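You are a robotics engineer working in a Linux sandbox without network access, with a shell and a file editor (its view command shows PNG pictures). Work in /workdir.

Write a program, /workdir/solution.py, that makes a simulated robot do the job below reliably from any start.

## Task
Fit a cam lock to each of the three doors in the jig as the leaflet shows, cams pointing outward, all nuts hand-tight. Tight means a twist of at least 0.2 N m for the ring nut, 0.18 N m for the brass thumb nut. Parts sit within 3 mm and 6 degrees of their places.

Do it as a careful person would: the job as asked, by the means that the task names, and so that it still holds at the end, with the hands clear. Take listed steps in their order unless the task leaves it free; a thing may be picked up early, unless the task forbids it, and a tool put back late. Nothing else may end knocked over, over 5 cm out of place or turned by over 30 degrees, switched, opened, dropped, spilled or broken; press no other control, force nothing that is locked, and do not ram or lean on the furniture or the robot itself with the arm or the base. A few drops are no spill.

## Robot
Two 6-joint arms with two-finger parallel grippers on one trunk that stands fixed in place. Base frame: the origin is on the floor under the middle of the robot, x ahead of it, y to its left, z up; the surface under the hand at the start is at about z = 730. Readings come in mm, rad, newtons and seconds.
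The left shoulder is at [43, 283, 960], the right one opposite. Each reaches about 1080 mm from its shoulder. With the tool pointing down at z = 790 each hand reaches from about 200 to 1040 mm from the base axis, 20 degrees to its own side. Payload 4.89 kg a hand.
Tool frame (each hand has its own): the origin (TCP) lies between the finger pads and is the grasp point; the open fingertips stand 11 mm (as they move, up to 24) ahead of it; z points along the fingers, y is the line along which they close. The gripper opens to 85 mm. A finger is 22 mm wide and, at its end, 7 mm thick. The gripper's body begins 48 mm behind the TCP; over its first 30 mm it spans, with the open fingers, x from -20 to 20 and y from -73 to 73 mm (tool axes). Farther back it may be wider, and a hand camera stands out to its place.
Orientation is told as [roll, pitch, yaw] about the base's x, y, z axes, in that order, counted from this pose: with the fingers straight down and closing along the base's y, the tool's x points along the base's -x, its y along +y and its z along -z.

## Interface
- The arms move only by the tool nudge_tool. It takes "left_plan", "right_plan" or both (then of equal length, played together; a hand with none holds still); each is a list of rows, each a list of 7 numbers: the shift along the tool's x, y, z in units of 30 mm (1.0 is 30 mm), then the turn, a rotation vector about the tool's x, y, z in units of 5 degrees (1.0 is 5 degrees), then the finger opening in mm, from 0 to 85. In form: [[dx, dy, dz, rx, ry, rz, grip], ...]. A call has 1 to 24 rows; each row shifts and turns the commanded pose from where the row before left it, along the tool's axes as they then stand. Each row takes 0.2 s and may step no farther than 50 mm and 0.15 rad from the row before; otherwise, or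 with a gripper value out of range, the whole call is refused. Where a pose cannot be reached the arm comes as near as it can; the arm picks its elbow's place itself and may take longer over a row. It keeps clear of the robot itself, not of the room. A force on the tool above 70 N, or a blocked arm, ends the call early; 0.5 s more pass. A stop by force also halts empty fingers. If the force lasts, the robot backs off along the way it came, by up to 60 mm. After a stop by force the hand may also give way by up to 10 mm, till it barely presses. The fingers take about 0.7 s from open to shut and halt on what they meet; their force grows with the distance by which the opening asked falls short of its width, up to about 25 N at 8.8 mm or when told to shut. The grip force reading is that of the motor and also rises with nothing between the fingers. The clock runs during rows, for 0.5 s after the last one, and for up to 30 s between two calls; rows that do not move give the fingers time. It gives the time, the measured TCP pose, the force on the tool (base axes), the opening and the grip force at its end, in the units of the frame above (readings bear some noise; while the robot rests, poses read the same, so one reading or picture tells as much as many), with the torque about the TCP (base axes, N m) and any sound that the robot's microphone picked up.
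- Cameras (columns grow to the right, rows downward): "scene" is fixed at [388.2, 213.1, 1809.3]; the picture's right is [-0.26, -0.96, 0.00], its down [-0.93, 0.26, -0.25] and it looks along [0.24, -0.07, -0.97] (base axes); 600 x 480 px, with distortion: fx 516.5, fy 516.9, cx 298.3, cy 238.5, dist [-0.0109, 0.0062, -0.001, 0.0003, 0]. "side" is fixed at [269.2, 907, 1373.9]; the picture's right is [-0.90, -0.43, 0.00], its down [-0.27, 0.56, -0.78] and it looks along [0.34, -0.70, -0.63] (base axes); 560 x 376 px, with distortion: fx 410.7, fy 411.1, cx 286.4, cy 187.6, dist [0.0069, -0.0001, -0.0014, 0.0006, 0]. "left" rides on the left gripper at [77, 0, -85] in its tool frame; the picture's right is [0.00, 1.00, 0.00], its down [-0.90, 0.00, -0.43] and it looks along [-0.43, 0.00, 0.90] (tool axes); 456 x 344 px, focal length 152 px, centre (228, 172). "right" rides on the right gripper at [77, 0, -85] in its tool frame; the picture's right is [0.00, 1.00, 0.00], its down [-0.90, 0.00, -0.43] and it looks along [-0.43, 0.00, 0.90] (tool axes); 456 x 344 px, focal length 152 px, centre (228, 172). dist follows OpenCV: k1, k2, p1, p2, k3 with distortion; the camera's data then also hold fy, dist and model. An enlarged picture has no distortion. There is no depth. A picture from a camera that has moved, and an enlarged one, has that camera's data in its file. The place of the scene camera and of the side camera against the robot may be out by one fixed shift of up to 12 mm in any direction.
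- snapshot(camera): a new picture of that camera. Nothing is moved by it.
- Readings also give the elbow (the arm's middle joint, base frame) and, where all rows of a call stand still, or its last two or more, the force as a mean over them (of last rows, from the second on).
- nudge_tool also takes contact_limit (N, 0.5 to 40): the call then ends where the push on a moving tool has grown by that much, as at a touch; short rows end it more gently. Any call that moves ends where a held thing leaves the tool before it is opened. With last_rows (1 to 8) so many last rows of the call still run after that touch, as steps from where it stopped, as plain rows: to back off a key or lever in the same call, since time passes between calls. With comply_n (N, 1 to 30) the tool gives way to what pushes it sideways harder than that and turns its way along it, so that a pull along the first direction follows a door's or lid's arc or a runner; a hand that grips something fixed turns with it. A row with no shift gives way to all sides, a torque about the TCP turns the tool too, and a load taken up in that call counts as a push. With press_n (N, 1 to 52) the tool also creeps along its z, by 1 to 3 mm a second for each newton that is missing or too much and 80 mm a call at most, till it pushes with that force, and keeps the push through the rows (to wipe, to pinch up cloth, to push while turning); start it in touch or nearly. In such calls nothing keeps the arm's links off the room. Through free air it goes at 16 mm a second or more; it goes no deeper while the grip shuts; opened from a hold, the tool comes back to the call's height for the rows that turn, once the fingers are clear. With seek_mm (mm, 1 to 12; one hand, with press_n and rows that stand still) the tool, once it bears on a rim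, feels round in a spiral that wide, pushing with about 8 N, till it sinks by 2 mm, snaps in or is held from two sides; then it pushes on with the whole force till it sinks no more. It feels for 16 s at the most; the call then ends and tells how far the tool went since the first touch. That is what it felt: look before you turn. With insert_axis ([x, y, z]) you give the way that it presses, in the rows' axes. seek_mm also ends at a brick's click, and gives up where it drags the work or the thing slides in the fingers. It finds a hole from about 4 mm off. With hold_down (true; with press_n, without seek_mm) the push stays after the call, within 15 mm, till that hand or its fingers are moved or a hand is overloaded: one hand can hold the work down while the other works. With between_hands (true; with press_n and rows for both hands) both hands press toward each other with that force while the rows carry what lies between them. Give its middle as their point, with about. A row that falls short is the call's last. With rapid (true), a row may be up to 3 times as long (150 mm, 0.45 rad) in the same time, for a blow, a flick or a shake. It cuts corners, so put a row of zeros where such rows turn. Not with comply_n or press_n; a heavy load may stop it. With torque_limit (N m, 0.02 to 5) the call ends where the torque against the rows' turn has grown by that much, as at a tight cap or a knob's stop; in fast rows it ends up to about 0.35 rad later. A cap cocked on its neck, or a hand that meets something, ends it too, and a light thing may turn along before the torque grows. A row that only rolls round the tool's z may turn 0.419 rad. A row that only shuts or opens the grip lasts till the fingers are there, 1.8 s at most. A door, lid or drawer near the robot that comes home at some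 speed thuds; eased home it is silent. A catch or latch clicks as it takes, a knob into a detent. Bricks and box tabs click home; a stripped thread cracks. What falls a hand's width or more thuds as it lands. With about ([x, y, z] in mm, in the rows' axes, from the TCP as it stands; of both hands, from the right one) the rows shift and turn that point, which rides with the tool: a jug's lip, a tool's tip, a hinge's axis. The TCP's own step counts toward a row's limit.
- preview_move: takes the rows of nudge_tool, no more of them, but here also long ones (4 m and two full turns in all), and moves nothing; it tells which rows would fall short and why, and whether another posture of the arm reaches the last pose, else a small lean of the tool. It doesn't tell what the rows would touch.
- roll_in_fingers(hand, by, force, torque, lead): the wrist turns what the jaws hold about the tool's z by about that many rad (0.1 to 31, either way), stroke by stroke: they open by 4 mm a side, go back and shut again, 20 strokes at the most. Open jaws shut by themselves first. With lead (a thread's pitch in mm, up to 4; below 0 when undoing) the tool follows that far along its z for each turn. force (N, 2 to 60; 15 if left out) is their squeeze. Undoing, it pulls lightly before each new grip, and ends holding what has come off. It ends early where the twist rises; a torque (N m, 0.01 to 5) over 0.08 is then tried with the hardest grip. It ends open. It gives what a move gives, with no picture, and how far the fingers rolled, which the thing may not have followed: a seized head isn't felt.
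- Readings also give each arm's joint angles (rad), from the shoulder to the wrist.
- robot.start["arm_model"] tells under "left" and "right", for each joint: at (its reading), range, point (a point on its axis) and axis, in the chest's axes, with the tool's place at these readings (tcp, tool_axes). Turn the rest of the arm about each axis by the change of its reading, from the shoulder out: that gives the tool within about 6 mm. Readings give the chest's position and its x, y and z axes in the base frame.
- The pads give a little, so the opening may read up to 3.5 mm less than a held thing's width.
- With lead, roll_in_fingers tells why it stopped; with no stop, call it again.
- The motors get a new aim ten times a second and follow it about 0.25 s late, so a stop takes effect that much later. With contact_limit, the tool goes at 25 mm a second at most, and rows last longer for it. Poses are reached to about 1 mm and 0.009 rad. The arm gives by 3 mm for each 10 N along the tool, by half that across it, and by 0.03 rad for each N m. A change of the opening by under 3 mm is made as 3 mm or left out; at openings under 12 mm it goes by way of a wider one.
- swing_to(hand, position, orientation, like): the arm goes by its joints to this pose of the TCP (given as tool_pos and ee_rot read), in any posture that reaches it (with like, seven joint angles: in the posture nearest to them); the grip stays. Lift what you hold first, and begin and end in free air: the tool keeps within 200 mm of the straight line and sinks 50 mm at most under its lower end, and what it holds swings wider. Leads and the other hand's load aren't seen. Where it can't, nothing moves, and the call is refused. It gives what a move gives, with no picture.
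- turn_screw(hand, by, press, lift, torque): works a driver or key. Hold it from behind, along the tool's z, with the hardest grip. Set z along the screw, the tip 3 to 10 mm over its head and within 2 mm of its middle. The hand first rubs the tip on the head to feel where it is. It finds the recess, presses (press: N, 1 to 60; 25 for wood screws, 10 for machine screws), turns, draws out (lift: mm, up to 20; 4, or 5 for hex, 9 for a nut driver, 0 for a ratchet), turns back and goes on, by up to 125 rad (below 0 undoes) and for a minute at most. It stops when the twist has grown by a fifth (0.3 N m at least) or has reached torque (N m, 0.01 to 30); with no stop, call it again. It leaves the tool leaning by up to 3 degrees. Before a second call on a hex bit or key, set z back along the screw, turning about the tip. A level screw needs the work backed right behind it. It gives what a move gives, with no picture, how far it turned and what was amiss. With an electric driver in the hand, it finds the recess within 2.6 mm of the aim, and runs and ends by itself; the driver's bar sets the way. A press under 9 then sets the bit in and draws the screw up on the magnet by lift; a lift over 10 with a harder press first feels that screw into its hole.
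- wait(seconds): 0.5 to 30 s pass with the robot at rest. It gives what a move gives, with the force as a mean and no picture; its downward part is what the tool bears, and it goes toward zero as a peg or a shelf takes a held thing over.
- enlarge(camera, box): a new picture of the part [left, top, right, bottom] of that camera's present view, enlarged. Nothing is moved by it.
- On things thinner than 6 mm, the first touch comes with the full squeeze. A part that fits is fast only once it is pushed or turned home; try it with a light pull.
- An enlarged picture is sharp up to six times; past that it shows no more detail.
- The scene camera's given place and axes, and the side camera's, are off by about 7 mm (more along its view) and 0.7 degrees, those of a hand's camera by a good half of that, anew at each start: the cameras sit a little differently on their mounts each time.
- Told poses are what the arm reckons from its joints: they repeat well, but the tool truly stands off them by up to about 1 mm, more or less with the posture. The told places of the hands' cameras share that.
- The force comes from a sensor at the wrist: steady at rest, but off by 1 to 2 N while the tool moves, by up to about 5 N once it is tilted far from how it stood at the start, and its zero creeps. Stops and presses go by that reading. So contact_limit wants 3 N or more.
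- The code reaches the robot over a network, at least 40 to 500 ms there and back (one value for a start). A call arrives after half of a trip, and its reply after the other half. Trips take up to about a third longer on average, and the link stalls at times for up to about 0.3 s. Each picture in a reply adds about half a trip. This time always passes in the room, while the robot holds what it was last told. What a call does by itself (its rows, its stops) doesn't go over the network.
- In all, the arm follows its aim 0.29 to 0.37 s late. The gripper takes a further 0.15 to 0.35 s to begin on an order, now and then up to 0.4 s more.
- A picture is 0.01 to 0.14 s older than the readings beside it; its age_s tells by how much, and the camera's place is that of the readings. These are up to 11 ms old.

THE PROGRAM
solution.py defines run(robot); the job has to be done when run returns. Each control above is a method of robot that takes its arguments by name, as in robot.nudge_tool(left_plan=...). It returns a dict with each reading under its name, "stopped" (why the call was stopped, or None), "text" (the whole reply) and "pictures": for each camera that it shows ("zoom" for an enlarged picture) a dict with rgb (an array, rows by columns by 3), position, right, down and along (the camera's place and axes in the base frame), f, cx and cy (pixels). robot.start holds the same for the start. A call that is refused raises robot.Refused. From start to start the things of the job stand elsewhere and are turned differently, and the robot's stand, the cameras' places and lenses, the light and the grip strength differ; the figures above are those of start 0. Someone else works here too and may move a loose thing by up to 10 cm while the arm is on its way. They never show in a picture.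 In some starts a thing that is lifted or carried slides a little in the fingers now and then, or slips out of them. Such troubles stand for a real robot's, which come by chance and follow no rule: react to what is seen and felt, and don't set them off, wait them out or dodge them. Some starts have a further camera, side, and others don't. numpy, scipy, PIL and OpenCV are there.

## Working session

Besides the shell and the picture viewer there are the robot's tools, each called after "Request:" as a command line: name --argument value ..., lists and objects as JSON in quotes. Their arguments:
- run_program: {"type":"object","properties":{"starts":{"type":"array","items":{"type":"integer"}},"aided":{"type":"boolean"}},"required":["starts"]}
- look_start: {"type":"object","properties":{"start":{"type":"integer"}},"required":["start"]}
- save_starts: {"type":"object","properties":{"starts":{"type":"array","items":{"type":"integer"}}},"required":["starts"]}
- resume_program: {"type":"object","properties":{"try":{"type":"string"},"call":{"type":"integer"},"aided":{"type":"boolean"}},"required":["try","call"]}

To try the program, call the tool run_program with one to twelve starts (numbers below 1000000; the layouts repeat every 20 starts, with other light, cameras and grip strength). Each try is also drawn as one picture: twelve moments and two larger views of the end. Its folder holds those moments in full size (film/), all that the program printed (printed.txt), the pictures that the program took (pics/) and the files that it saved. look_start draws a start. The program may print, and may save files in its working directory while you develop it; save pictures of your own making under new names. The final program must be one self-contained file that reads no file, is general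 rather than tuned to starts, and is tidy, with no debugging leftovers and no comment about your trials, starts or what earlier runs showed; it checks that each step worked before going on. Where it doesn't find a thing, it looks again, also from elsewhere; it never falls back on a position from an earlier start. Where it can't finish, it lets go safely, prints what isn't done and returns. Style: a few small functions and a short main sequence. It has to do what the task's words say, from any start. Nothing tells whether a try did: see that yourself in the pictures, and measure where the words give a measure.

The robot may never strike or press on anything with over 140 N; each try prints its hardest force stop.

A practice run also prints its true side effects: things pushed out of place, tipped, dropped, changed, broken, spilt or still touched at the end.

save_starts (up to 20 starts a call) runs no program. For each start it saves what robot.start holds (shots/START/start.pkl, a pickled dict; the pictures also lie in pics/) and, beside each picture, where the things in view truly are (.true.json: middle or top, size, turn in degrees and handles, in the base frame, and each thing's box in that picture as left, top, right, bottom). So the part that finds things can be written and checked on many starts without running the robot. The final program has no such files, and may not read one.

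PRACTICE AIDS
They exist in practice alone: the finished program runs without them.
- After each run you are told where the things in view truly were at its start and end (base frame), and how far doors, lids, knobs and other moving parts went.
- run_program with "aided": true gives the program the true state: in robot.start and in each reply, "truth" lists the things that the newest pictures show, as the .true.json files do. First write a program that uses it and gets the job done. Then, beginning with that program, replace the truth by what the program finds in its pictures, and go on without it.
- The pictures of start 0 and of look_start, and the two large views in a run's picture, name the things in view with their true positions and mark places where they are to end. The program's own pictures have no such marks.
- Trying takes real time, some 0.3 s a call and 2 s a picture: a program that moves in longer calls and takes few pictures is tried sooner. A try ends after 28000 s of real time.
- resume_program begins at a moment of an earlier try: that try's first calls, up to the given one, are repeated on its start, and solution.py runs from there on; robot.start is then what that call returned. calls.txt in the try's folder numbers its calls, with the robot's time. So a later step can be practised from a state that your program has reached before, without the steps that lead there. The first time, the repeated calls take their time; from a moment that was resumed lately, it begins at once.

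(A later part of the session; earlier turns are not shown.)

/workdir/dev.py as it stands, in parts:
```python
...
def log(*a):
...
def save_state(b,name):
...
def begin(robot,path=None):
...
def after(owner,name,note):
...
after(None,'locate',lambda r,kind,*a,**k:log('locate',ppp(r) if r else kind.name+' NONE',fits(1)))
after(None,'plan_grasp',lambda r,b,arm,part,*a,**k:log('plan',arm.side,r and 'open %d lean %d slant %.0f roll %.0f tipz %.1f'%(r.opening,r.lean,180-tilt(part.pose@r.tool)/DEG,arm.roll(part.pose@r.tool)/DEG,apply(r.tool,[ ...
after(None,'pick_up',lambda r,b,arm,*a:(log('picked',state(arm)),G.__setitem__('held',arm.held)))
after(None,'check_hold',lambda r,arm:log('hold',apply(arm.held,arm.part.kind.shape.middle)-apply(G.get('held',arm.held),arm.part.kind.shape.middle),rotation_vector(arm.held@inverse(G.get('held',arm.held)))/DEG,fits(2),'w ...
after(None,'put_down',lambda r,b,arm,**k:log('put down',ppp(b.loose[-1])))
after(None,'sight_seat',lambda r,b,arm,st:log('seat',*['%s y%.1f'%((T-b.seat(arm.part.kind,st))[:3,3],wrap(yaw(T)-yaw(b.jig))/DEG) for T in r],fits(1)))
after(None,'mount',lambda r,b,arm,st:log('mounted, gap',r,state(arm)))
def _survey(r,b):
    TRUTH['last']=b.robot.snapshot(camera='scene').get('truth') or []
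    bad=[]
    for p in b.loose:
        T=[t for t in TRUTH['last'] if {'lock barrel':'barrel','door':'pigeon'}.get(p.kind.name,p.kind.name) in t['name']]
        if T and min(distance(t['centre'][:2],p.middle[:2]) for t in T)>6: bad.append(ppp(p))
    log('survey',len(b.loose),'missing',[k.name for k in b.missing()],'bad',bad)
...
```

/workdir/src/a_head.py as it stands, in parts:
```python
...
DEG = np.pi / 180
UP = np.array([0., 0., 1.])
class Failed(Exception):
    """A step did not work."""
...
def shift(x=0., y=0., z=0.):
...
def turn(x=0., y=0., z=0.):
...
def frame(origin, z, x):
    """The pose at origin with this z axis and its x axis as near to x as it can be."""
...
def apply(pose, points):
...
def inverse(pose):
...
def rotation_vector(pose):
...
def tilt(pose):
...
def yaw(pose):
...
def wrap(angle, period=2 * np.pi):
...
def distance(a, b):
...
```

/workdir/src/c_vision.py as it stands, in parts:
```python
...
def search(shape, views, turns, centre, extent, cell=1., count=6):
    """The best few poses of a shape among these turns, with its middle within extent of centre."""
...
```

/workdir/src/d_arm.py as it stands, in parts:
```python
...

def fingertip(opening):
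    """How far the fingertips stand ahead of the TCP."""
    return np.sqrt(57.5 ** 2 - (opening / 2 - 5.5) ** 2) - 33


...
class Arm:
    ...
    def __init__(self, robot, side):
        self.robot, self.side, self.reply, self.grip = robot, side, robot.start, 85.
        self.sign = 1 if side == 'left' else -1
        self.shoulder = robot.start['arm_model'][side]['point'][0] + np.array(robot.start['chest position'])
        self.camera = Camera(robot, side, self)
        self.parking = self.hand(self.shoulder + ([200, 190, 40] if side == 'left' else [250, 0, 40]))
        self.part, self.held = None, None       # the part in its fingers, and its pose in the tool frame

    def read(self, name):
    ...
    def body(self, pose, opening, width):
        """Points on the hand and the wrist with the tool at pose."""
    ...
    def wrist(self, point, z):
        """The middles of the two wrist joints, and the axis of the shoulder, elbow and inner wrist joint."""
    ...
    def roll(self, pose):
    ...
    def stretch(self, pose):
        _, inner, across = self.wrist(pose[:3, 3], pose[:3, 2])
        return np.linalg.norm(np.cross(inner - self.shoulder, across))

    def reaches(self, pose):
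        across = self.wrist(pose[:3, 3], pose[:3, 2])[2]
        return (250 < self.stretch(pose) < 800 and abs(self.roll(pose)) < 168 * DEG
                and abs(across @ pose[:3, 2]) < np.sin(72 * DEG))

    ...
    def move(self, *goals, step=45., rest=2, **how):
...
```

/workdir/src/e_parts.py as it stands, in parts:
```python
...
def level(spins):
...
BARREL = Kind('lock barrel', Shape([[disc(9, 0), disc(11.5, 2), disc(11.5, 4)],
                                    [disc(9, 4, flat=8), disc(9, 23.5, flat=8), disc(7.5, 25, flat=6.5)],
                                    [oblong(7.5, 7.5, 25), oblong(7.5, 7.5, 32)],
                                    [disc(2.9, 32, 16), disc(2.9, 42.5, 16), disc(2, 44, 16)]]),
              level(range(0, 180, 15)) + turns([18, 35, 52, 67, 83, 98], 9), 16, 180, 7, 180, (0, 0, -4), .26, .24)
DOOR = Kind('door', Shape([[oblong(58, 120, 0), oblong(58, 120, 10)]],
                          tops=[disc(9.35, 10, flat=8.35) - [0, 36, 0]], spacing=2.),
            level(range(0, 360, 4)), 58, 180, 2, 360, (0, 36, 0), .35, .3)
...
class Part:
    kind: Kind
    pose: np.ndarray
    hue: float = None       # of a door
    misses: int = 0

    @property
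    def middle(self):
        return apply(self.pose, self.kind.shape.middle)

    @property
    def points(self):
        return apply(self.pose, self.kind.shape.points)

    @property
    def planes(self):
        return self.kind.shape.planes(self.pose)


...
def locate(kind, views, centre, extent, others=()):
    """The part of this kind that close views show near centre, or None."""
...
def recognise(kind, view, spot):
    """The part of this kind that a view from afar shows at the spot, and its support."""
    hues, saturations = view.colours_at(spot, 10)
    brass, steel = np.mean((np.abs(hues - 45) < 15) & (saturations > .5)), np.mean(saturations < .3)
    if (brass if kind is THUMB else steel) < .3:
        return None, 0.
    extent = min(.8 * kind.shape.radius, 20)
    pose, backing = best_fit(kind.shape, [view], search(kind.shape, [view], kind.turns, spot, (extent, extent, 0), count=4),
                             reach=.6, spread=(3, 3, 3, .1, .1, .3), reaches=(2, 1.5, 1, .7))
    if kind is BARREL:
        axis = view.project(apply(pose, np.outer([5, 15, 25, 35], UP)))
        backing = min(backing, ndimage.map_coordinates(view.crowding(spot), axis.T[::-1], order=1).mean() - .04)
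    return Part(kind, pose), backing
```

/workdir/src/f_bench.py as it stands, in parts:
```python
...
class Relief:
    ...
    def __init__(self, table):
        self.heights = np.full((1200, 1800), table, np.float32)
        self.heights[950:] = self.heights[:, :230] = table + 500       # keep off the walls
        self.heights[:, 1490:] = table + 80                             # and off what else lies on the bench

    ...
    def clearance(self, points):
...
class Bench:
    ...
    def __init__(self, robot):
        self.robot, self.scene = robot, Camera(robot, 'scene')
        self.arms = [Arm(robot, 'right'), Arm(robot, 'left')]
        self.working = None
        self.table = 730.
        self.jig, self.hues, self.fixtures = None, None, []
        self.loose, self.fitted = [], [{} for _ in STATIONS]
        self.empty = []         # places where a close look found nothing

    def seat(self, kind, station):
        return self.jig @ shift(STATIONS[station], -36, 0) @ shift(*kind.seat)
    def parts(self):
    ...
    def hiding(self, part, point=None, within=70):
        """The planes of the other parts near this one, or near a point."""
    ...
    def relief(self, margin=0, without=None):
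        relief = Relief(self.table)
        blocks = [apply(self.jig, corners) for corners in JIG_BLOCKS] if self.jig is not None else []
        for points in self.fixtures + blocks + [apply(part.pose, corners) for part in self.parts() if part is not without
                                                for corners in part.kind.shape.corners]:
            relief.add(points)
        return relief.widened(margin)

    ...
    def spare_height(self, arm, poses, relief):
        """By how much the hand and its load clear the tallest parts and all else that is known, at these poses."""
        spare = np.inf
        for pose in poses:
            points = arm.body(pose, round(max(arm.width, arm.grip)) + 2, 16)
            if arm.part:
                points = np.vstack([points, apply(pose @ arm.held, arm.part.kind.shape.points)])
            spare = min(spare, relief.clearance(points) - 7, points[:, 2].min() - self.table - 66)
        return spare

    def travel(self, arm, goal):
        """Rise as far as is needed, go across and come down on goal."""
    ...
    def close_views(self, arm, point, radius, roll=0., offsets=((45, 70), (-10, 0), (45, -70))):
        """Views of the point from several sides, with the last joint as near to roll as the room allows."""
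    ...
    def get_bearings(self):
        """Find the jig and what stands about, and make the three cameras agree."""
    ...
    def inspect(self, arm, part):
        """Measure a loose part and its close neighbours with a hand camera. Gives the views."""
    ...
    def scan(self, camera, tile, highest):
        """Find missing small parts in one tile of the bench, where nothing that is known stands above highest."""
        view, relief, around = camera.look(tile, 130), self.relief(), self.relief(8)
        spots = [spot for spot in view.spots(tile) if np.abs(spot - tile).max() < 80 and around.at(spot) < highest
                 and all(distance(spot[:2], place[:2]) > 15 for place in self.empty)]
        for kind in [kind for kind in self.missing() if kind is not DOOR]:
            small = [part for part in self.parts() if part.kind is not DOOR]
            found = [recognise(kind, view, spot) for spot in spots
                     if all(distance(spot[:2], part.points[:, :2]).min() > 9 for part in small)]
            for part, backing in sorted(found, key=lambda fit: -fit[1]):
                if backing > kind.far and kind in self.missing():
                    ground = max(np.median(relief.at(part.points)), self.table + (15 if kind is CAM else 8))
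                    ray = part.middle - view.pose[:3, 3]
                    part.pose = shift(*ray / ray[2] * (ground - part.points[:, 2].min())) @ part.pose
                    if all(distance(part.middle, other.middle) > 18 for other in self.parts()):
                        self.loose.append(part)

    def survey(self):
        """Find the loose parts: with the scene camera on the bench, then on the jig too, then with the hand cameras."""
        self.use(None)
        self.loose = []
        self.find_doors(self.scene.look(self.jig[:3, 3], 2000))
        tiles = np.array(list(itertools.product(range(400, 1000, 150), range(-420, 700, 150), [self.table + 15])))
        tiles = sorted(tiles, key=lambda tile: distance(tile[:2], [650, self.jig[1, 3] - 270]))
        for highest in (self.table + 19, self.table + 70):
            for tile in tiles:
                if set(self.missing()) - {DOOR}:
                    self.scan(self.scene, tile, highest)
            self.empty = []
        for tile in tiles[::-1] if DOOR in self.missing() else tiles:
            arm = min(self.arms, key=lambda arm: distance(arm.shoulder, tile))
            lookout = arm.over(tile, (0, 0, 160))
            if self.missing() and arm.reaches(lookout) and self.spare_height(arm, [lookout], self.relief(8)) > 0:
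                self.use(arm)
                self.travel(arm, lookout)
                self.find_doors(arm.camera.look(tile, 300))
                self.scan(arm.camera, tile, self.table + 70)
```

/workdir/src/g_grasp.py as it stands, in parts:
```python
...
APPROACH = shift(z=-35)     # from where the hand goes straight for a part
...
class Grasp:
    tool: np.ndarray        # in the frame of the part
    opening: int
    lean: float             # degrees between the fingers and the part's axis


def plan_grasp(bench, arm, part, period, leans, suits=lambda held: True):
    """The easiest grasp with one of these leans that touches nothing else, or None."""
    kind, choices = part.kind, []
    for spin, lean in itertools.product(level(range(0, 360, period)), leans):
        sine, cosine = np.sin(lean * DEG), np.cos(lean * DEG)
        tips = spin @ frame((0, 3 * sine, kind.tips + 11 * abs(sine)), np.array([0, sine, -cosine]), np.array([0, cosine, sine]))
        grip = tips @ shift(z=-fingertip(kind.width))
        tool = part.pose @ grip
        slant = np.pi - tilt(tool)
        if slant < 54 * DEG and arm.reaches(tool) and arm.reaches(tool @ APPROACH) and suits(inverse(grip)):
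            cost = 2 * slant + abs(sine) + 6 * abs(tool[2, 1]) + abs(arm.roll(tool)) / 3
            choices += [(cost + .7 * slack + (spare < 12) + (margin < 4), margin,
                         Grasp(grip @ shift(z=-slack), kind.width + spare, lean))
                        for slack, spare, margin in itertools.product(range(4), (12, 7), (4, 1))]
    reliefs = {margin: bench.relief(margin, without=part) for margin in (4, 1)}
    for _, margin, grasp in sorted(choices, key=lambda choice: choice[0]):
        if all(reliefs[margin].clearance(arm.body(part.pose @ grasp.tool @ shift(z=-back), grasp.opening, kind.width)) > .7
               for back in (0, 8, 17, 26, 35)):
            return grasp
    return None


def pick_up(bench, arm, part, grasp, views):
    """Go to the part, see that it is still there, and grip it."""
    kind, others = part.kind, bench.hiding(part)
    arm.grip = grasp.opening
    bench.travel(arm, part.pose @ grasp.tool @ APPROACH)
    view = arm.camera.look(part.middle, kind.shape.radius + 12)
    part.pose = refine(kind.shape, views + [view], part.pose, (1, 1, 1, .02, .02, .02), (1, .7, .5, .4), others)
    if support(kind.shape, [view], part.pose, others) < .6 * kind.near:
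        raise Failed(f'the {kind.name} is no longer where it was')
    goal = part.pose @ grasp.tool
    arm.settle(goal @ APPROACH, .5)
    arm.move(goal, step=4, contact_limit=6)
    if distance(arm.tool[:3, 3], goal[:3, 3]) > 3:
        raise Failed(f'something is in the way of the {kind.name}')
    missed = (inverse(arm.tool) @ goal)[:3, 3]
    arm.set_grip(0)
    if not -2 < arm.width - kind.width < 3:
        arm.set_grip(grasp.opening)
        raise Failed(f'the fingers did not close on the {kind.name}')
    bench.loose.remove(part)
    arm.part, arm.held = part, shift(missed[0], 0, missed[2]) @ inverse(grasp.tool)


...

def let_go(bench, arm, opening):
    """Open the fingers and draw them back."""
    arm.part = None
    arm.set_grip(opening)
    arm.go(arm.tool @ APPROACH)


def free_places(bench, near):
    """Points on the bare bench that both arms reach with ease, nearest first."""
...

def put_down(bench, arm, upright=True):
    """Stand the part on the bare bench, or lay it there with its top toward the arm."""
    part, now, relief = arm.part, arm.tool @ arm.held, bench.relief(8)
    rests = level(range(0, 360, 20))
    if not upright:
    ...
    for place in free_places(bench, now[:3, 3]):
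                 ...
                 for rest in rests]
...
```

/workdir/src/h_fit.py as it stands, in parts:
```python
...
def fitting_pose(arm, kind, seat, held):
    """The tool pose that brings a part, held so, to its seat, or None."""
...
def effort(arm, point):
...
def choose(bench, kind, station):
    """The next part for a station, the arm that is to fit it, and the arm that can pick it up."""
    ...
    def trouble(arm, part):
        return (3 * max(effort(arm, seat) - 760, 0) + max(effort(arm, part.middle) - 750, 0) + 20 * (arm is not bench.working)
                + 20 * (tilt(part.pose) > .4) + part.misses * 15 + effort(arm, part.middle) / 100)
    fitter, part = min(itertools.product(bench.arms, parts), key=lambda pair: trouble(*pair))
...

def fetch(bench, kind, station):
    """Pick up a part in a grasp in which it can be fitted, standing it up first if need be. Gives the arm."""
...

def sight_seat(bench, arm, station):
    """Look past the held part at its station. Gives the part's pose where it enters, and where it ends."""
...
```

View /workdir/tmp/m.png

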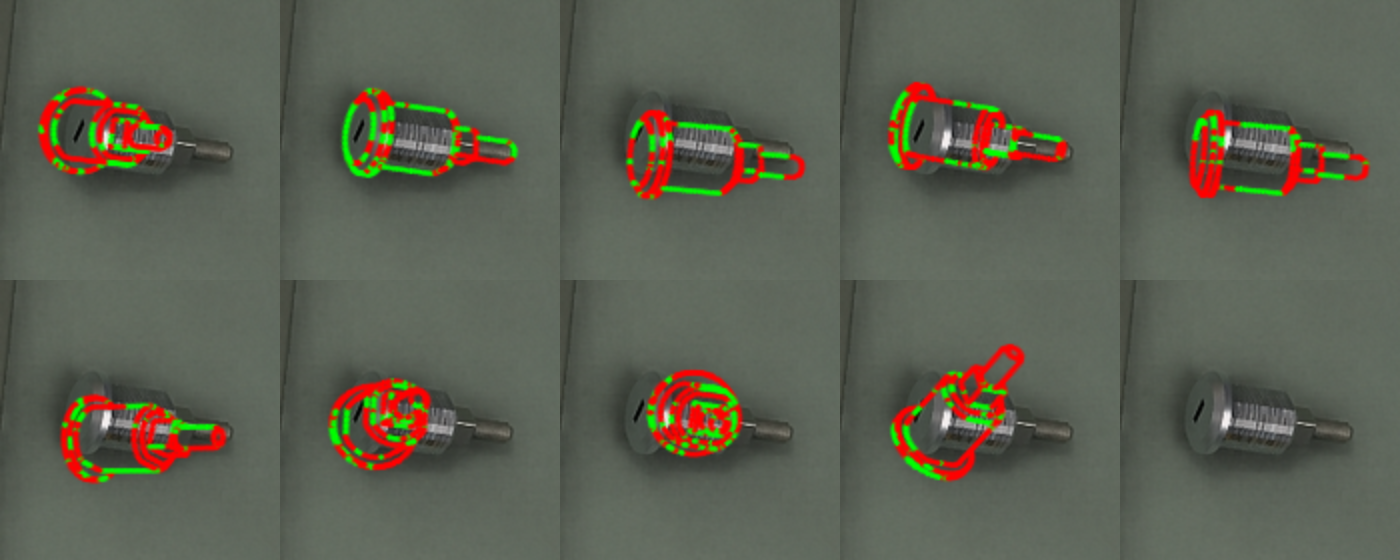

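```bash
cd /workdir && python3 - <<'E'
def sub(p,*pairs):
    p='src/'+p; s=open(p).read()
    for a,b in zip(pairs[::2],pairs[1::2]):
        assert a in s,(p,a); s=s.replace(a,b)
    open(p,'w').write(s)
open('ed.py','w').write('''def sub(p,*pairs):
    p=p if '/' in p or p.startswith(('dev','x')) else 'src/'+p; s=open(p).read()
    for a,b in zip(pairs[::2],pairs[1::2]):
        assert s.count(a)==1,(p,s.count(a),a); s=s.replace(a,b)
    open(p,'w').write(s)
def cut(p,a,b,new):
    p='src/'+p; s=open(p).read(); i=s.index(a); j=s.index(b,i) if b else len(s)
    open(p,'w').write(s[:i]+new+s[j:])
''')
from ed import *
sub('e_parts.py',"""search(kind.shape, [view], kind.turns, spot, (extent, extent, 0), count=4),
                             reach=.6, spread=(3, 3, 3, .1, .1, .3), reaches=(2, 1.5, 1, .7))""","""search(kind.shape, [view], kind.turns, spot, (extent, extent, 0), count=8),
                             reach=.6, spread=(3, 3, 3, .1, .1, .3), reaches=(2.5, 2, 1.5, 1, .7))""",
 "order=1).mean() - .04)","order=1).mean())","(0, 0, -4), .26, .24)","(0, 0, -4), .26, .25)")
sub('d_arm.py',"[250, 0, 40]","[250, 30, 40]",
"""        across = self.wrist(pose[:3, 3], pose[:3, 2])[2]
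        return (250 < self.stretch(pose) < 800 and abs(self.roll(pose)) < 168 * DEG
                and abs(across @ pose[:3, 2]) < np.sin(72 * DEG))""",
"""        _, inner, across = self.wrist(pose[:3, 3], pose[:3, 2])
        forearm = inner + 127 * self.sign * across
        return (250 < self.stretch(pose) < 800 and abs(self.roll(pose)) < 168 * DEG
                and abs(across @ pose[:3, 2]) < np.sin(72 * DEG) and forearm[1] > SIDE_WALL + 70)""",
"def fingertip(opening):","""SIDE_WALL, BACK_WALL = -550, 1040       # y and x that the arms keep clear of


def fingertip(opening):""")
sub('f_bench.py',"self.heights[950:] = self.heights[:, :230] = table + 500       # keep off the walls",
"self.heights[BACK_WALL - self.CORNER[0]:] = self.heights[:, :SIDE_WALL - self.CORNER[1]] = table + 500",
"table + 80                             # and off what else lies on the bench","table + 80     # whatever lies beyond the doors",
"[apply(part.pose, corners) for part in self.parts() if part is not without\n                                                for corners in part.kind.shape.corners]:",
"[apply(part.pose, corners) + margin * UP for part in self.parts()\n                                                if part is not without for corners in part.kind.shape.corners]:",
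"relief.clearance(points) - 7,","relief.clearance(points) - 5,",
"and all(distance(spot[:2], place[:2]) > 15 for place in self.empty)]","and sum(distance(spot[:2], place[:2]) < 22 for place in self.empty) < 2]",
"            self.empty = []\n        for tile","        for tile",
"def survey(self):","def survey(self, known=()):","        self.loose = []\n        self.find_doors","        self.loose = list(known)\n        self.find_doors")
cut('g_grasp.py','def plan_grasp','def pick_up','''def grip_pose(kind, lean, aside=0.):
    """The tool pose, in the frame of a part, with the fingers leaning against its axis and moved aside."""
    sine, cosine = np.sin(lean * DEG), np.cos(lean * DEG)
    tips = frame((0, 3 * sine, kind.tips + 11 * abs(sine)), np.array([0, sine, -cosine]), np.array([0, cosine, sine]))
    return tips @ shift(np.copysign(aside, lean), 0, -fingertip(kind.width))


def plan_grasp(bench, arm, part, period, leans, asides=(0,), suits=lambda held: True):
    """The easiest of these grasps that touches nothing else, or None."""
    kind, choices = part.kind, []
    for spin, lean, aside in itertools.product(level(range(0, 360, period)), leans, asides):
        grip = spin @ grip_pose(kind, lean, aside)
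        tool = part.pose @ grip
        slant = np.pi - tilt(tool)
        if slant < 54 * DEG and arm.reaches(tool) and arm.reaches(tool @ APPROACH) and suits(inverse(grip)):
            cost = 2 * slant + abs(lean) / 60 + aside / 3 + 6 * abs(tool[2, 1]) + abs(arm.roll(tool)) / 3
            choices += [(cost + .7 * slack + (spare < 12) + (margin < 4), margin,
                         Grasp(grip @ shift(z=-slack), kind.width + spare, lean))
                        for slack, spare, margin in itertools.product(range(4), (12, 7), (4, 1))]
    reliefs = {margin: bench.relief(margin, without=part) for margin in (4, 1)}
    for _, margin, grasp in sorted(choices, key=lambda choice: choice[0]):
        if all(reliefs[margin].clearance(arm.body(part.pose @ grasp.tool @ shift(z=-back), grasp.opening, kind.width)) > .7
               for back in (0, 8, 17, 26, 35)):
            return grasp
    return None


''')
cut('g_grasp.py','def put_down',None,'''def put_down(bench, arm):
    """Stand the held part on the bare bench or, where the grasp forbids that, lay it there, top toward the robot."""
    part, relief = arm.part, bench.relief(8)
    rests = level(range(0, 360, 20))
    if tilt(arm.held) < 110 * DEG:
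        rests = [turn(y=-98 * DEG) @ spin for spin in level(range(0, 360, 5))]
    rests = [shift(z=-apply(rest, part.kind.shape.points)[:, 2].min()) @ rest @ inverse(arm.held) for rest in rests]

    def possible(goal):
        return (all(map(arm.reaches, (goal, shift(z=90) @ goal, goal @ APPROACH))) and tilt(goal) > 108 * DEG
                and all(relief.clearance(arm.body(pose, part.kind.width + 14, part.kind.width)) > -.5
                        for pose in (goal, goal @ APPROACH)))

    def bother(goal):
        return (np.linalg.norm(rotation_vector(inverse(arm.tool) @ goal)) + abs(arm.roll(goal)) / 2 - 20 * tilt(goal)
                + 2 * abs(arm.wrist(goal[:3, 3], goal[:3, 2])[2] @ goal[:3, 2]))
    goals = (goal for place in free_places(bench, arm.tool[:3, 3])
             for goal in sorted((shift(*place) @ rest for rest in rests), key=bother) if possible(goal))
    goal = next(goals, None)
    if goal is None:
        raise Failed(f'there is no room for the {part.kind.name}')
    bench.travel(arm, shift(z=16) @ goal)
    arm.move(shift(z=-8) @ goal, step=2, contact_limit=4)
    part.pose = arm.tool @ arm.held
    bench.loose.append(part)
    let_go(arm, part.kind.width + 14)
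''')
sub('g_grasp.py',"def let_go(bench, arm, opening):","def let_go(arm, opening):","    lean: float             # degrees between the fingers and the part's axis\n","",
"kind.width + spare, lean))","kind.width + spare))")
cut('h_fit.py','def fetch','def sight_seat','''def stand_up(bench, arm, part, views):
    """Move a part that lies awkwardly, with whichever arm can grip it, to where it is easier to take."""
    period = 15 if part.kind is BARREL and tilt(part.pose) > 10 * DEG else part.kind.period
    for leans in (range(-30, 67, 6), range(72, 115, 6)):
        for picker in sorted(bench.arms, key=lambda other: other is not arm):
            grasp = plan_grasp(bench, picker, part, period, leans, (0, 4, 7))
            if grasp:
                pick_up(bench, picker, part, grasp, views if picker is arm else bench.inspect(picker, part))
                return put_down(bench, picker)
    bench.awkward.append(part.middle)
    raise Failed(f'there is no way to grip the {part.kind.name}')


def fetch(bench, kind, station):
    """Pick up a part in a grasp in which it can be fitted. Gives the arm that holds it."""
    part, fitter, arm = choose(bench, kind, station)
    for _ in range(4):
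        views = bench.inspect(arm, part)
        if arm is fitter and (kind is not BARREL or tilt(part.pose) < 10 * DEG):
            grasp = plan_grasp(bench, arm, part, kind.period, [0],
                               suits=lambda held: fitting_pose(arm, kind, bench.seat(kind, station), held) is not None)
            if grasp:
                pick_up(bench, arm, part, grasp, views)
                return arm
        stand_up(bench, arm, part, views)
        arm = fitter
    raise Failed(f'the {kind.name} does not stand')


''')
sub('h_fit.py',"""                + 20 * (tilt(part.pose) > .4) + part.misses * 15 + effort(arm, part.middle) / 100)""",
"""                + 20 * (tilt(part.pose) > .4) + effort(arm, part.middle) / 100
                + 60 * sum(distance(part.middle, place) < 15 for place in bench.awkward))""")
sub('e_parts.py',"    misses: int = 0\n","")
sub('f_bench.py',"        self.empty = []         # places where a close look found nothing\n","        self.empty = []         # places where a close look found nothing\n        self.awkward = []       # places where a part could not be gripped\n")
E
cat > src/i_main.py <<'E'


# ---------------------------------------------------------------- the job

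def fitter_for(bench, station):
    """The arm at work if it reaches the station well, else the nearer one."""
    seat = bench.seat(BARREL, station)[:3, 3]
    return min(bench.arms, key=lambda arm: max(effort(arm, seat), 765) + (arm is not bench.working))


def look_at_station(bench, kind, station):
    """The part of this kind that lies on or over its seat, or None."""
    arm = fitter_for(bench, station)
    middle = apply(bench.seat(kind, station), kind.shape.middle) + 6 * UP
    views = bench.close_views(arm, middle, kind.shape.radius + 16, arm.roll(arm.tool))
    part = locate(kind, views, middle, (8, 8, 12), bench.hiding(None, middle))
    if part and kind is DOOR:
        part.hue = bench.hues[station]
    return part


def sits(bench, part, station, above=0.):
    """Whether the part is on its seat, or straight over it by no more than above."""
    error = inverse(bench.seat(part.kind, station)) @ part.pose
    return (np.hypot(*error[:2, 3]) < 2.8 and -2 < error[2, 3] < 2 + above and tilt(error) < (4 + above) * DEG
            and (part.kind in THREADS or abs(wrap(yaw(error) / DEG, part.kind.symmetry)) < 6))


def make_safe(bench):
    """Put down what is held, open the fingers and lift them clear."""
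    arm = bench.working
    if arm and arm.part and arm.width > arm.part.kind.width - 3:
        put_down(bench, arm)
    elif arm:
        let_go(arm, max(arm.grip, arm.width + 10, 30))


def fit(bench, kind, station):
    """Bring a part of this kind to its seat, and see that it is there."""
    part = None
    for attempt in range(8):
        try:
            if attempt:
                make_safe(bench)
                part = look_at_station(bench, kind, station)
                if not (part and sits(bench, part, station, THREADS[kind].length if kind in THREADS else 0)):
                    bench.survey([part] if part else [])
                    part = None
            if not part:
                mount(bench, fetch(bench, kind, station), station)
            if kind in THREADS:
                screw_down(bench, kind, station)
            part = look_at_station(bench, kind, station)
            if not (part and sits(bench, part, station)):
                raise Failed(f'the {kind.name} is not on its seat')
            bench.fitted[station][kind] = part
            return
        except Failed as trouble:
            print(f'Trying again: {trouble}.')
    raise Failed(f'the {kind.name} of door {station + 1} could not be fitted')
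E
cat > x2.py <<'E'
THREADS={}
def print(*a): log('PRINT',*a)
_mount=mount
def mount(b,arm,st):
    _mount(b,arm,st); let_go(arm,arm.part.kind.width+10)
def run(robot):
    b=begin(robot)
    try:
        b.get_bearings(); save_state(b,'bearings')
        order=sorted(range(3),key=lambda k:-effort(b.arms[0],b.seat(BARREL,k)[:3,3]))
        for kind in (BARREL,DOOR):
            for st in order:
                log('=====',kind.name,st)
                fit(b,kind,st)
                save_state(b,'done')
    except Failed as e: log('FAILED',e)
    except Exception: log(traceback.format_exc())
E
python3 - <<'E'
from ed import *
sub('dev.py',"""after(None,'plan_grasp',lambda r,b,arm,part,*a,**k:log('plan',arm.side,r and 'open %d lean %d slant %.0f roll %.0f tipz %.1f'%(r.opening,r.lean,180-tilt(part.pose@r.tool)/DEG,arm.roll(part.pose@r.tool)/DEG,apply(r.tool,[0,0,fingertip(part.kind.width)])[2])))""",
"""after(None,'plan_grasp',lambda r,b,arm,part,*a,**k:log('plan',arm.side,r and 'open %d lean %.0f slant %.0f roll %.0f tip %s'%(r.opening,180-tilt(r.tool)/DEG,180-tilt(part.pose@r.tool)/DEG,arm.roll(part.pose@r.tool)/DEG,apply(r.tool,[0,0,fingertip(part.kind.width)]).round(1))))""",
"def _survey(r,b):","def _survey(r,b,*a):","after(None,'put_down',lambda r,b,arm,**k:","after(None,'put_down',lambda r,b,arm:")
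E
./build.sh dev.py x2.py
cat > rep.sh <<'E'
#!/bin/bash
# rep.sh RUN : the notable lines of each try
for d in /workdir/runs/$1*; do echo "== $(basename $d) $(tail -1 $d/calls.txt)"; grep -E "PRINT|FAILED|Error|Trace|NONE|None$|survey.*(missing \[.+\] |bad \[.+\])|leant|reach|left the tool|thud|crack|blocked|force" $d/out.txt | cut -c1-${2:-190}; done
E
chmod +x rep.sh
```

```text
1271 solution.py
```

Request:
run_program --starts '[62,66,70,67,73]' --aided true

```text
start 62: the program crashed; ended at 83 s after 48 calls; force stops 0; side effects: none; picture: runs/014_start62/film.png
truly, at the start (base frame, mm): door jig middle [667.0, 210.0, 742.0], turned -90.0 degrees; lock barrel middle [759.0, -35.0, 760.0], turned -141.0 degrees; red pigeonhole door middle [668.0, 541.0, 752.0], turned -78.0 degrees; lock cam middle [696.0, -18.0, 749.0], turned -90.0 degrees; lock barrel middle [757.0, -80.0, 760.0], turned -90.0 degrees; yellow pigeonhole door middle [687.0, 455.0, 752.0], turned -78.0 degrees; lock cam middle [696.0, -80.0, 749.0], turned -90.0 degrees; lock barrel middle [601.0, -221.0, 739.0], turned -6.0 degrees; blue pigeonhole door middle [650.0, 627.0, 752.0], turned -78.0 degrees; lock cam middle [696.0, -142.0, 749.0], turned -90.0 degrees; ring nut middle [722.0, 24.0, 741.0], turned 94.0 degrees; brass thumb nut middle [630.0, 5.0, 744.0], turned -52.0 degrees; ring nut middle [599.0, -126.0, 742.0], turned 47.0 degrees; brass thumb nut middle [572.0, -80.0, 744.0], turned -90.0 degrees; ring nut middle [779.0, -184.0, 740.0], turned -103.0 degrees; brass thumb nut middle [535.0, -173.0, 740.0], turned -153.0 degrees
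truly, at the end (base frame, mm): door jig middle [667.0, 210.0, 742.0], turned -90.0 degrees; lock barrel middle [759.0, -35.0, 760.0], turned -141.0 degrees; red pigeonhole door middle [668.0, 541.0, 752.0], turned -78.0 degrees; lock cam middle [696.0, -18.0, 749.0], turned -90.0 degrees; lock barrel middle [757.0, -80.0, 760.0], turned -90.0 degrees; yellow pigeonhole door middle [687.0, 455.0, 752.0], turned -78.0 degrees; lock cam middle [696.0, -80.0, 749.0], turned -90.0 degrees; lock barrel middle [601.0, -221.0, 739.0], turned -6.0 degrees; blue pigeonhole door middle [650.0, 627.0, 752.0], turned -78.0 degrees; lock cam middle [696.0, -142.0, 749.0], turned -90.0 degrees; ring nut middle [722.0, 24.0, 741.0], turned 94.0 degrees; brass thumb nut middle [630.0, 5.0, 744.0], turned -52.0 degrees; ring nut middle [599.0, -126.0, 742.0], turned 47.0 degrees; brass thumb nut middle [572.0, -80.0, 744.0], turned -90.0 degrees; ring nut middle [779.0, -184.0, 740.0], turned -103.0 degrees; brass thumb nut middle [535.0, -173.0, 740.0], turned -153.0 degrees
Traceback (most recent call last):
  File "solution.py", line 1263, in run
    b.get_bearings(); save_state(b,'bearings')
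    ~~~~~~~~~~~~~~^^
  File "solution.py", line 775, in get_bearings
    self.survey()
    ~~~~~~~~~~~^^
  File "solution.py", line 1232, in g
    r=f(*a,**k); note(r,*a,**k); return r
                 ~~~~^^^^^^^^^^
  File "solution.py", line 1253, in _survey
    log('survey',len(b.loose),'missing',[k.name for k in b.missing()],'bad',bad)
    ~~~^^^^^^^^^^^^^^^^^^^^^^^^^^^^^^^^^^^^^^^^^^^^^^^^^^^^^^^^^^^^^^^^^^^^^^^^^
  File "solution.py", line 1189, in log
    print('%d %.0f'%(CALLS[0],CLOCK[0]),*[round(float(x),2) if isinstance(x,(float,np.floating)) else x for x in a],file=OUT,flush=True)
    ~~~~~^^^^^^^^^^^^^^^^^^^^^^^^^^^^^^^^^^^^^^^^^^^^^^^^^^^^^^^^^^^^^^^^^^^^^^^^^^^^^^^^^^^^^^^^^^^^^^^^^^^^^^^^^^^^^^^^^^^^^^^^^^^^^^^
TypeError: print() got an unexpected keyword argument 'file'

During handling of the above exception, another exception occurred:

Traceback (most recent call last):
  File "solution.py", line 1271, in run
    except Exception: log(traceback.format_exc())
                      ~~~^^^^^^^^^^^^^^^^^^^^^^^^
  File "solution.py", line 1189, in log
    print('%d %.0f'%(CALLS[0],CLOCK[0]),*[round(float(x),2) if isinstance(x,(float,np.floating)) else x for x in a],file=OUT,flush=True)
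    ~~~~~^^^^^^^^^^^^^^^^^^^^^^^^^^^^^^^^^^^^^^^^^^^^^^^^^^^^^^^^^^^^^^^^^^^^^^^^^^^^^^^^^^^^^^^^^^^^^^^^^^^^^^^^^^^^^^^^^^^^^^^^^^^^^^^
TypeError: print() got an unexpected keyword argument 'file'

start 66: the program crashed; ended at 99 s after 48 calls; force stops 0; side effects: none; picture: runs/014_start66/film.png
truly, at the start (base frame, mm): door jig middle [565.0, 201.0, 742.0], turned 166.0 degrees; lock barrel middle [508.0, -62.0, 760.0], turned 113.0 degrees; red pigeonhole door middle [622.0, 498.0, 752.0], turned -81.0 degrees; lock cam middle [646.0, -68.0, 749.0], turned -90.0 degrees; lock barrel middle [528.0, 13.0, 739.0], turned 176.0 degrees; yellow pigeonhole door middle [636.0, 411.0, 752.0], turned -81.0 degrees; lock cam middle [646.0, -130.0, 749.0], turned -90.0 degrees; lock barrel middle [768.0, -178.0, 738.0], turned -5.0 degrees; blue pigeonhole door middle [607.0, 584.0, 752.0], turned -81.0 degrees; lock cam middle [646.0, -192.0, 749.0], turned -90.0 degrees; ring nut middle [577.0, -68.0, 742.0], turned -90.0 degrees; brass thumb nut middle [504.0, -14.0, 736.0], turned 52.0 degrees; ring nut middle [577.0, -130.0, 742.0], turned -90.0 degrees; brass thumb nut middle [520.0, -116.0, 744.0], turned 84.0 degrees; ring nut middle [675.0, -228.0, 742.0], turned -89.0 degrees; brass thumb nut middle [582.0, -236.0, 741.0], turned -103.0 degrees
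truly, at the end (base frame, mm): door jig middle [565.0, 201.0, 742.0], turned 166.0 degrees; lock barrel middle [508.0, -62.0, 760.0], turned 113.0 degrees; red pigeonhole door middle [622.0, 498.0, 752.0], turned -81.0 degrees; lock cam middle [646.0, -68.0, 749.0], turned -90.0 degrees; lock barrel middle [528.0, 13.0, 739.0], turned 176.0 degrees; yellow pigeonhole door middle [636.0, 411.0, 752.0], turned -81.0 degrees; lock cam middle [646.0, -130.0, 749.0], turned -90.0 degrees; lock barrel middle [768.0, -178.0, 738.0], turned -5.0 degrees; blue pigeonhole door middle [607.0, 584.0, 752.0], turned -81.0 degrees; lock cam middle [646.0, -192.0, 749.0], turned -90.0 degrees; ring nut middle [577.0, -68.0, 742.0], turned -90.0 degrees; brass thumb nut middle [504.0, -14.0, 736.0], turned 52.0 degrees; ring nut middle [577.0, -130.0, 742.0], turned -90.0 degrees; brass thumb nut middle [520.0, -116.0, 744.0], turned 84.0 degrees; ring nut middle [675.0, -228.0, 742.0], turned -89.0 degrees; brass thumb nut middle [582.0, -236.0, 741.0], turned -103.0 degrees
Traceback (most recent call last):
  File "solution.py", line 1263, in run
    b.get_bearings(); save_state(b,'bearings')
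    ~~~~~~~~~~~~~~^^
  File "solution.py", line 775, in get_bearings
    self.survey()
    ~~~~~~~~~~~^^
  File "solution.py", line 1232, in g
    r=f(*a,**k); note(r,*a,**k); return r
                 ~~~~^^^^^^^^^^
  File "solution.py", line 1253, in _survey
    log('survey',len(b.loose),'missing',[k.name for k in b.missing()],'bad',bad)
    ~~~^^^^^^^^^^^^^^^^^^^^^^^^^^^^^^^^^^^^^^^^^^^^^^^^^^^^^^^^^^^^^^^^^^^^^^^^^
  File "solution.py", line 1189, in log
    print('%d %.0f'%(CALLS[0],CLOCK[0]),*[round(float(x),2) if isinstance(x,(float,np.floating)) else x for x in a],file=OUT,flush=True)
    ~~~~~^^^^^^^^^^^^^^^^^^^^^^^^^^^^^^^^^^^^^^^^^^^^^^^^^^^^^^^^^^^^^^^^^^^^^^^^^^^^^^^^^^^^^^^^^^^^^^^^^^^^^^^^^^^^^^^^^^^^^^^^^^^^^^^
TypeError: print() got an unexpected keyword argument 'file'

During handling of the above exception, another exception occurred:

Traceback (most recent call last):
  File "solution.py", line 1271, in run
    except Exception: log(traceback.format_exc())
                      ~~~^^^^^^^^^^^^^^^^^^^^^^^^
  File "solution.py", line 1189, in log
    print('%d %.0f'%(CALLS[0],CLOCK[0]),*[round(float(x),2) if isinstance(x,(float,np.floating)) else x for x in a],file=OUT,flush=True)
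    ~~~~~^^^^^^^^^^^^^^^^^^^^^^^^^^^^^^^^^^^^^^^^^^^^^^^^^^^^^^^^^^^^^^^^^^^^^^^^^^^^^^^^^^^^^^^^^^^^^^^^^^^^^^^^^^^^^^^^^^^^^^^^^^^^^^^
TypeError: print() got an unexpected keyword argument 'file'

start 70: the program crashed; ended at 97 s after 74 calls; force stops 0; side effects: none; picture: runs/014_start70/film.png
truly, at the start (base frame, mm): door jig middle [717.0, 60.0, 742.0], turned -90.0 degrees; lock barrel middle [754.0, -101.0, 751.0], turned -105.0 degrees; red pigeonhole door middle [738.0, 394.0, 752.0], turned -86.0 degrees; lock cam middle [746.0, -168.0, 749.0], turned -90.0 degrees; lock barrel middle [812.0, -199.0, 760.0], turned 83.0 degrees; yellow pigeonhole door middle [744.0, 306.0, 752.0], turned -86.0 degrees; lock cam middle [746.0, -230.0, 749.0], turned -90.0 degrees; lock barrel middle [834.0, -92.0, 739.0], turned 172.0 degrees; blue pigeonhole door middle [731.0, 482.0, 752.0], turned -86.0 degrees; lock cam middle [746.0, -292.0, 749.0], turned -90.0 degrees; ring nut middle [687.0, -149.0, 742.0], turned 35.0 degrees; brass thumb nut middle [603.0, -179.0, 744.0], turned 126.0 degrees; ring nut middle [687.0, -222.0, 742.0], turned -178.0 degrees; brass thumb nut middle [638.0, -238.0, 744.0], turned -49.0 degrees; ring nut middle [799.0, -335.0, 741.0], turned -7.0 degrees; brass thumb nut middle [650.0, -335.0, 741.0], turned 122.0 degrees
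truly, at the end (base frame, mm): door jig middle [717.0, 60.0, 742.0], turned -90.0 degrees; lock barrel middle [754.0, -101.0, 751.0], turned -105.0 degrees; red pigeonhole door middle [738.0, 394.0, 752.0], turned -86.0 degrees; lock cam middle [746.0, -168.0, 749.0], turned -90.0 degrees; lock barrel middle [812.0, -199.0, 760.0], turned 83.0 degrees; yellow pigeonhole door middle [744.0, 306.0, 752.0], turned -86.0 degrees; lock cam middle [746.0, -230.0, 749.0], turned -90.0 degrees; lock barrel middle [834.0, -92.0, 739.0], turned 172.0 degrees; blue pigeonhole door middle [731.0, 482.0, 752.0], turned -86.0 degrees; lock cam middle [746.0, -292.0, 749.0], turned -90.0 degrees; ring nut middle [687.0, -149.0, 742.0], turned 35.0 degrees; brass thumb nut middle [603.0, -179.0, 744.0], turned 126.0 degrees; ring nut middle [687.0, -222.0, 742.0], turned -178.0 degrees; brass thumb nut middle [638.0, -238.0, 744.0], turned -49.0 degrees; ring nut middle [799.0, -335.0, 741.0], turned -7.0 degrees; brass thumb nut middle [650.0, -335.0, 741.0], turned 122.0 degrees
Traceback (most recent call last):
  File "solution.py", line 1263, in run
    b.get_bearings(); save_state(b,'bearings')
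    ~~~~~~~~~~~~~~^^
  File "solution.py", line 775, in get_bearings
    self.survey()
    ~~~~~~~~~~~^^
  File "solution.py", line 1232, in g
    r=f(*a,**k); note(r,*a,**k); return r
                 ~~~~^^^^^^^^^^
  File "solution.py", line 1253, in _survey
    log('survey',len(b.loose),'missing',[k.name for k in b.missing()],'bad',bad)
    ~~~^^^^^^^^^^^^^^^^^^^^^^^^^^^^^^^^^^^^^^^^^^^^^^^^^^^^^^^^^^^^^^^^^^^^^^^^^
  File "solution.py", line 1189, in log
    print('%d %.0f'%(CALLS[0],CLOCK[0]),*[round(float(x),2) if isinstance(x,(float,np.floating)) else x for x in a],file=OUT,flush=True)
    ~~~~~^^^^^^^^^^^^^^^^^^^^^^^^^^^^^^^^^^^^^^^^^^^^^^^^^^^^^^^^^^^^^^^^^^^^^^^^^^^^^^^^^^^^^^^^^^^^^^^^^^^^^^^^^^^^^^^^^^^^^^^^^^^^^^^
TypeError: print() got an unexpected keyword argument 'file'

During handling of the above exception, another exception occurred:

Traceback (most recent call last):
  File "solution.py", line 1271, in run
    except Exception: log(traceback.format_exc())
                      ~~~^^^^^^^^^^^^^^^^^^^^^^^^
  File "solution.py", line 1189, in log
    print('%d %.0f'%(CALLS[0],CLOCK[0]),*[round(float(x),2) if isinstance(x,(float,np.floating)) else x for x in a],file=OUT,flush=True)
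    ~~~~~^^^^^^^^^^^^^^^^^^^^^^^^^^^^^^^^^^^^^^^^^^^^^^^^^^^^^^^^^^^^^^^^^^^^^^^^^^^^^^^^^^^^^^^^^^^^^^^^^^^^^^^^^^^^^^^^^^^^^^^^^^^^^^^
TypeError: print() got an unexpected keyword argument 'file'

start 67: the program crashed; ended at 257 s after 180 calls; force stops 0; side effects: none; picture: runs/014_start67/film.png
truly, at the start (base frame, mm): door jig middle [717.0, 210.0, 742.0], turned -90.0 degrees; lock barrel middle [617.0, -22.0, 760.0], turned 146.0 degrees; red pigeonhole door middle [672.0, 536.0, 752.0], turned -101.0 degrees; lock cam middle [746.0, -18.0, 749.0], turned -90.0 degrees; lock barrel middle [689.0, 44.0, 748.0], turned -166.0 degrees; yellow pigeonhole door middle [656.0, 450.0, 752.0], turned -101.0 degrees; lock cam middle [746.0, -80.0, 749.0], turned -90.0 degrees; lock barrel middle [867.0, -135.0, 739.0], turned 102.0 degrees; blue pigeonhole door middle [689.0, 623.0, 752.0], turned -101.0 degrees; lock cam middle [746.0, -142.0, 749.0], turned -90.0 degrees; ring nut middle [618.0, 28.0, 739.0], turned 87.0 degrees; brass thumb nut middle [690.0, -127.0, 744.0], turned -66.0 degrees; ring nut middle [613.0, -89.0, 742.0], turned -91.0 degrees; brass thumb nut middle [674.0, -32.0, 744.0], turned 41.0 degrees; ring nut middle [688.0, -175.0, 742.0], turned -171.0 degrees; brass thumb nut middle [586.0, -160.0, 741.0], turned -71.0 degrees
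truly, at the end (base frame, mm): door jig middle [717.0, 210.0, 742.0], turned -90.0 degrees; lock barrel middle [617.0, -22.0, 760.0], turned 146.0 degrees; red pigeonhole door middle [672.0, 536.0, 752.0], turned -101.0 degrees; lock cam middle [746.0, -18.0, 749.0], turned -90.0 degrees; lock barrel middle [689.0, 44.0, 748.0], turned -166.0 degrees; yellow pigeonhole door middle [656.0, 450.0, 752.0], turned -101.0 degrees; lock cam middle [746.0, -80.0, 749.0], turned -90.0 degrees; lock barrel middle [867.0, -135.0, 739.0], turned 102.0 degrees; blue pigeonhole door middle [689.0, 623.0, 752.0], turned -101.0 degrees; lock cam middle [746.0, -142.0, 749.0], turned -90.0 degrees; ring nut middle [618.0, 28.0, 739.0], turned 87.0 degrees; brass thumb nut middle [690.0, -127.0, 744.0], turned -66.0 degrees; ring nut middle [613.0, -89.0, 742.0], turned -91.0 degrees; brass thumb nut middle [674.0, -32.0, 744.0], turned 41.0 degrees; ring nut middle [688.0, -175.0, 742.0], turned -171.0 degrees; brass thumb nut middle [586.0, -160.0, 741.0], turned -71.0 degrees
Traceback (most recent call last):
  File "solution.py", line 1263, in run
    b.get_bearings(); save_state(b,'bearings')
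    ~~~~~~~~~~~~~~^^
  File "solution.py", line 775, in get_bearings
    self.survey()
    ~~~~~~~~~~~^^
  File "solution.py", line 1232, in g
    r=f(*a,**k); note(r,*a,**k); return r
                 ~~~~^^^^^^^^^^
  File "solution.py", line 1253, in _survey
    log('survey',len(b.loose),'missing',[k.name for k in b.missing()],'bad',bad)
    ~~~^^^^^^^^^^^^^^^^^^^^^^^^^^^^^^^^^^^^^^^^^^^^^^^^^^^^^^^^^^^^^^^^^^^^^^^^^
  File "solution.py", line 1189, in log
    print('%d %.0f'%(CALLS[0],CLOCK[0]),*[round(float(x),2) if isinstance(x,(float,np.floating)) else x for x in a],file=OUT,flush=True)
    ~~~~~^^^^^^^^^^^^^^^^^^^^^^^^^^^^^^^^^^^^^^^^^^^^^^^^^^^^^^^^^^^^^^^^^^^^^^^^^^^^^^^^^^^^^^^^^^^^^^^^^^^^^^^^^^^^^^^^^^^^^^^^^^^^^^^
TypeError: print() got an unexpected keyword argument 'file'

During handling of the above exception, another exception occurred:

Traceback (most recent call last):
  File "solution.py", line 1271, in run
    except Exception: log(traceback.format_exc())
                      ~~~^^^^^^^^^^^^^^^^^^^^^^^^
  File "solution.py", line 1189, in log
    print('%d %.0f'%(CALLS[0],CLOCK[0]),*[round(float(x),2) if isinstance(x,(float,np.floating)) else x for x in a],file=OUT,flush=True)
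    ~~~~~^^^^^^^^^^^^^^^^^^^^^^^^^^^^^^^^^^^^^^^^^^^^^^^^^^^^^^^^^^^^^^^^^^^^^^^^^^^^^^^^^^^^^^^^^^^^^^^^^^^^^^^^^^^^^^^^^^^^^^^^^^^^^^^
TypeError: print() got an unexpected keyword argument 'file'

start 73: the program crashed; ended at 90 s after 44 calls; force stops 0; side effects: none; picture: runs/014_start73/film.png
truly, at the start (base frame, mm): door jig middle [644.0, 214.0, 742.0], turned -86.0 degrees; lock barrel middle [707.0, -18.0, 760.0], turned -90.0 degrees; red pigeonhole door middle [572.0, 547.0, 752.0], turned -80.0 degrees; lock cam middle [646.0, -18.0, 749.0], turned -90.0 degrees; lock barrel middle [687.0, 50.0, 748.0], turned 16.0 degrees; yellow pigeonhole door middle [587.0, 460.0, 752.0], turned -80.0 degrees; lock cam middle [646.0, -80.0, 749.0], turned -90.0 degrees; lock barrel middle [641.0, -214.0, 738.0], turned -102.0 degrees; blue pigeonhole door middle [558.0, 634.0, 752.0], turned -80.0 degrees; lock cam middle [646.0, -142.0, 749.0], turned -90.0 degrees; ring nut middle [577.0, 9.0, 742.0], turned -15.0 degrees; brass thumb nut middle [509.0, -6.0, 744.0], turned -95.0 degrees; ring nut middle [577.0, -80.0, 742.0], turned -90.0 degrees; brass thumb nut middle [525.0, -94.0, 744.0], turned -55.0 degrees; ring nut middle [726.0, -112.0, 742.0], turned -114.0 degrees; brass thumb nut middle [508.0, -165.0, 744.0], turned 163.0 degrees
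truly, at the end (base frame, mm): door jig middle [644.0, 214.0, 742.0], turned -86.0 degrees; lock barrel middle [707.0, -18.0, 760.0], turned -90.0 degrees; red pigeonhole door middle [572.0, 547.0, 752.0], turned -80.0 degrees; lock cam middle [646.0, -18.0, 749.0], turned -90.0 degrees; lock barrel middle [687.0, 50.0, 748.0], turned 16.0 degrees; yellow pigeonhole door middle [587.0, 460.0, 752.0], turned -80.0 degrees; lock cam middle [646.0, -80.0, 749.0], turned -90.0 degrees; lock barrel middle [641.0, -214.0, 738.0], turned -102.0 degrees; blue pigeonhole door middle [558.0, 634.0, 752.0], turned -80.0 degrees; lock cam middle [646.0, -142.0, 749.0], turned -90.0 degrees; ring nut middle [577.0, 9.0, 742.0], turned -15.0 degrees; brass thumb nut middle [509.0, -6.0, 744.0], turned -95.0 degrees; ring nut middle [577.0, -80.0, 742.0], turned -90.0 degrees; brass thumb nut middle [525.0, -94.0, 744.0], turned -55.0 degrees; ring nut middle [726.0, -112.0, 742.0], turned -114.0 degrees; brass thumb nut middle [508.0, -165.0, 744.0], turned 163.0 degrees
Traceback (most recent call last):
  File "solution.py", line 1263, in run
    b.get_bearings(); save_state(b,'bearings')
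    ~~~~~~~~~~~~~~^^
  File "solution.py", line 775, in get_bearings
    self.survey()
    ~~~~~~~~~~~^^
  File "solution.py", line 1232, in g
    r=f(*a,**k); note(r,*a,**k); return r
                 ~~~~^^^^^^^^^^
  File "solution.py", line 1253, in _survey
    log('survey',len(b.loose),'missing',[k.name for k in b.missing()],'bad',bad)
    ~~~^^^^^^^^^^^^^^^^^^^^^^^^^^^^^^^^^^^^^^^^^^^^^^^^^^^^^^^^^^^^^^^^^^^^^^^^^
  File "solution.py", line 1189, in log
    print('%d %.0f'%(CALLS[0],CLOCK[0]),*[round(float(x),2) if isinstance(x,(float,np.floating)) else x for x in a],file=OUT,flush=True)
    ~~~~~^^^^^^^^^^^^^^^^^^^^^^^^^^^^^^^^^^^^^^^^^^^^^^^^^^^^^^^^^^^^^^^^^^^^^^^^^^^^^^^^^^^^^^^^^^^^^^^^^^^^^^^^^^^^^^^^^^^^^^^^^^^^^^^
TypeError: print() got an unexpected keyword argument 'file'

During handling of the above exception, another exception occurred:

Traceback (most recent call last):
  File "solution.py", line 1271, in run
    except Exception: log(traceback.format_exc())
                      ~~~^^^^^^^^^^^^^^^^^^^^^^^^
  File "solution.py", line 1189, in log
    print('%d %.0f'%(CALLS[0],CLOCK[0]),*[round(float(x),2) if isinstance(x,(float,np.floating)) else x for x in a],file=OUT,flush=True)
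    ~~~~~^^^^^^^^^^^^^^^^^^^^^^^^^^^^^^^^^^^^^^^^^^^^^^^^^^^^^^^^^^^^^^^^^^^^^^^^^^^^^^^^^^^^^^^^^^^^^^^^^^^^^^^^^^^^^^^^^^^^^^^^^^^^^^^
TypeError: print() got an unexpected keyword argument 'file'
```

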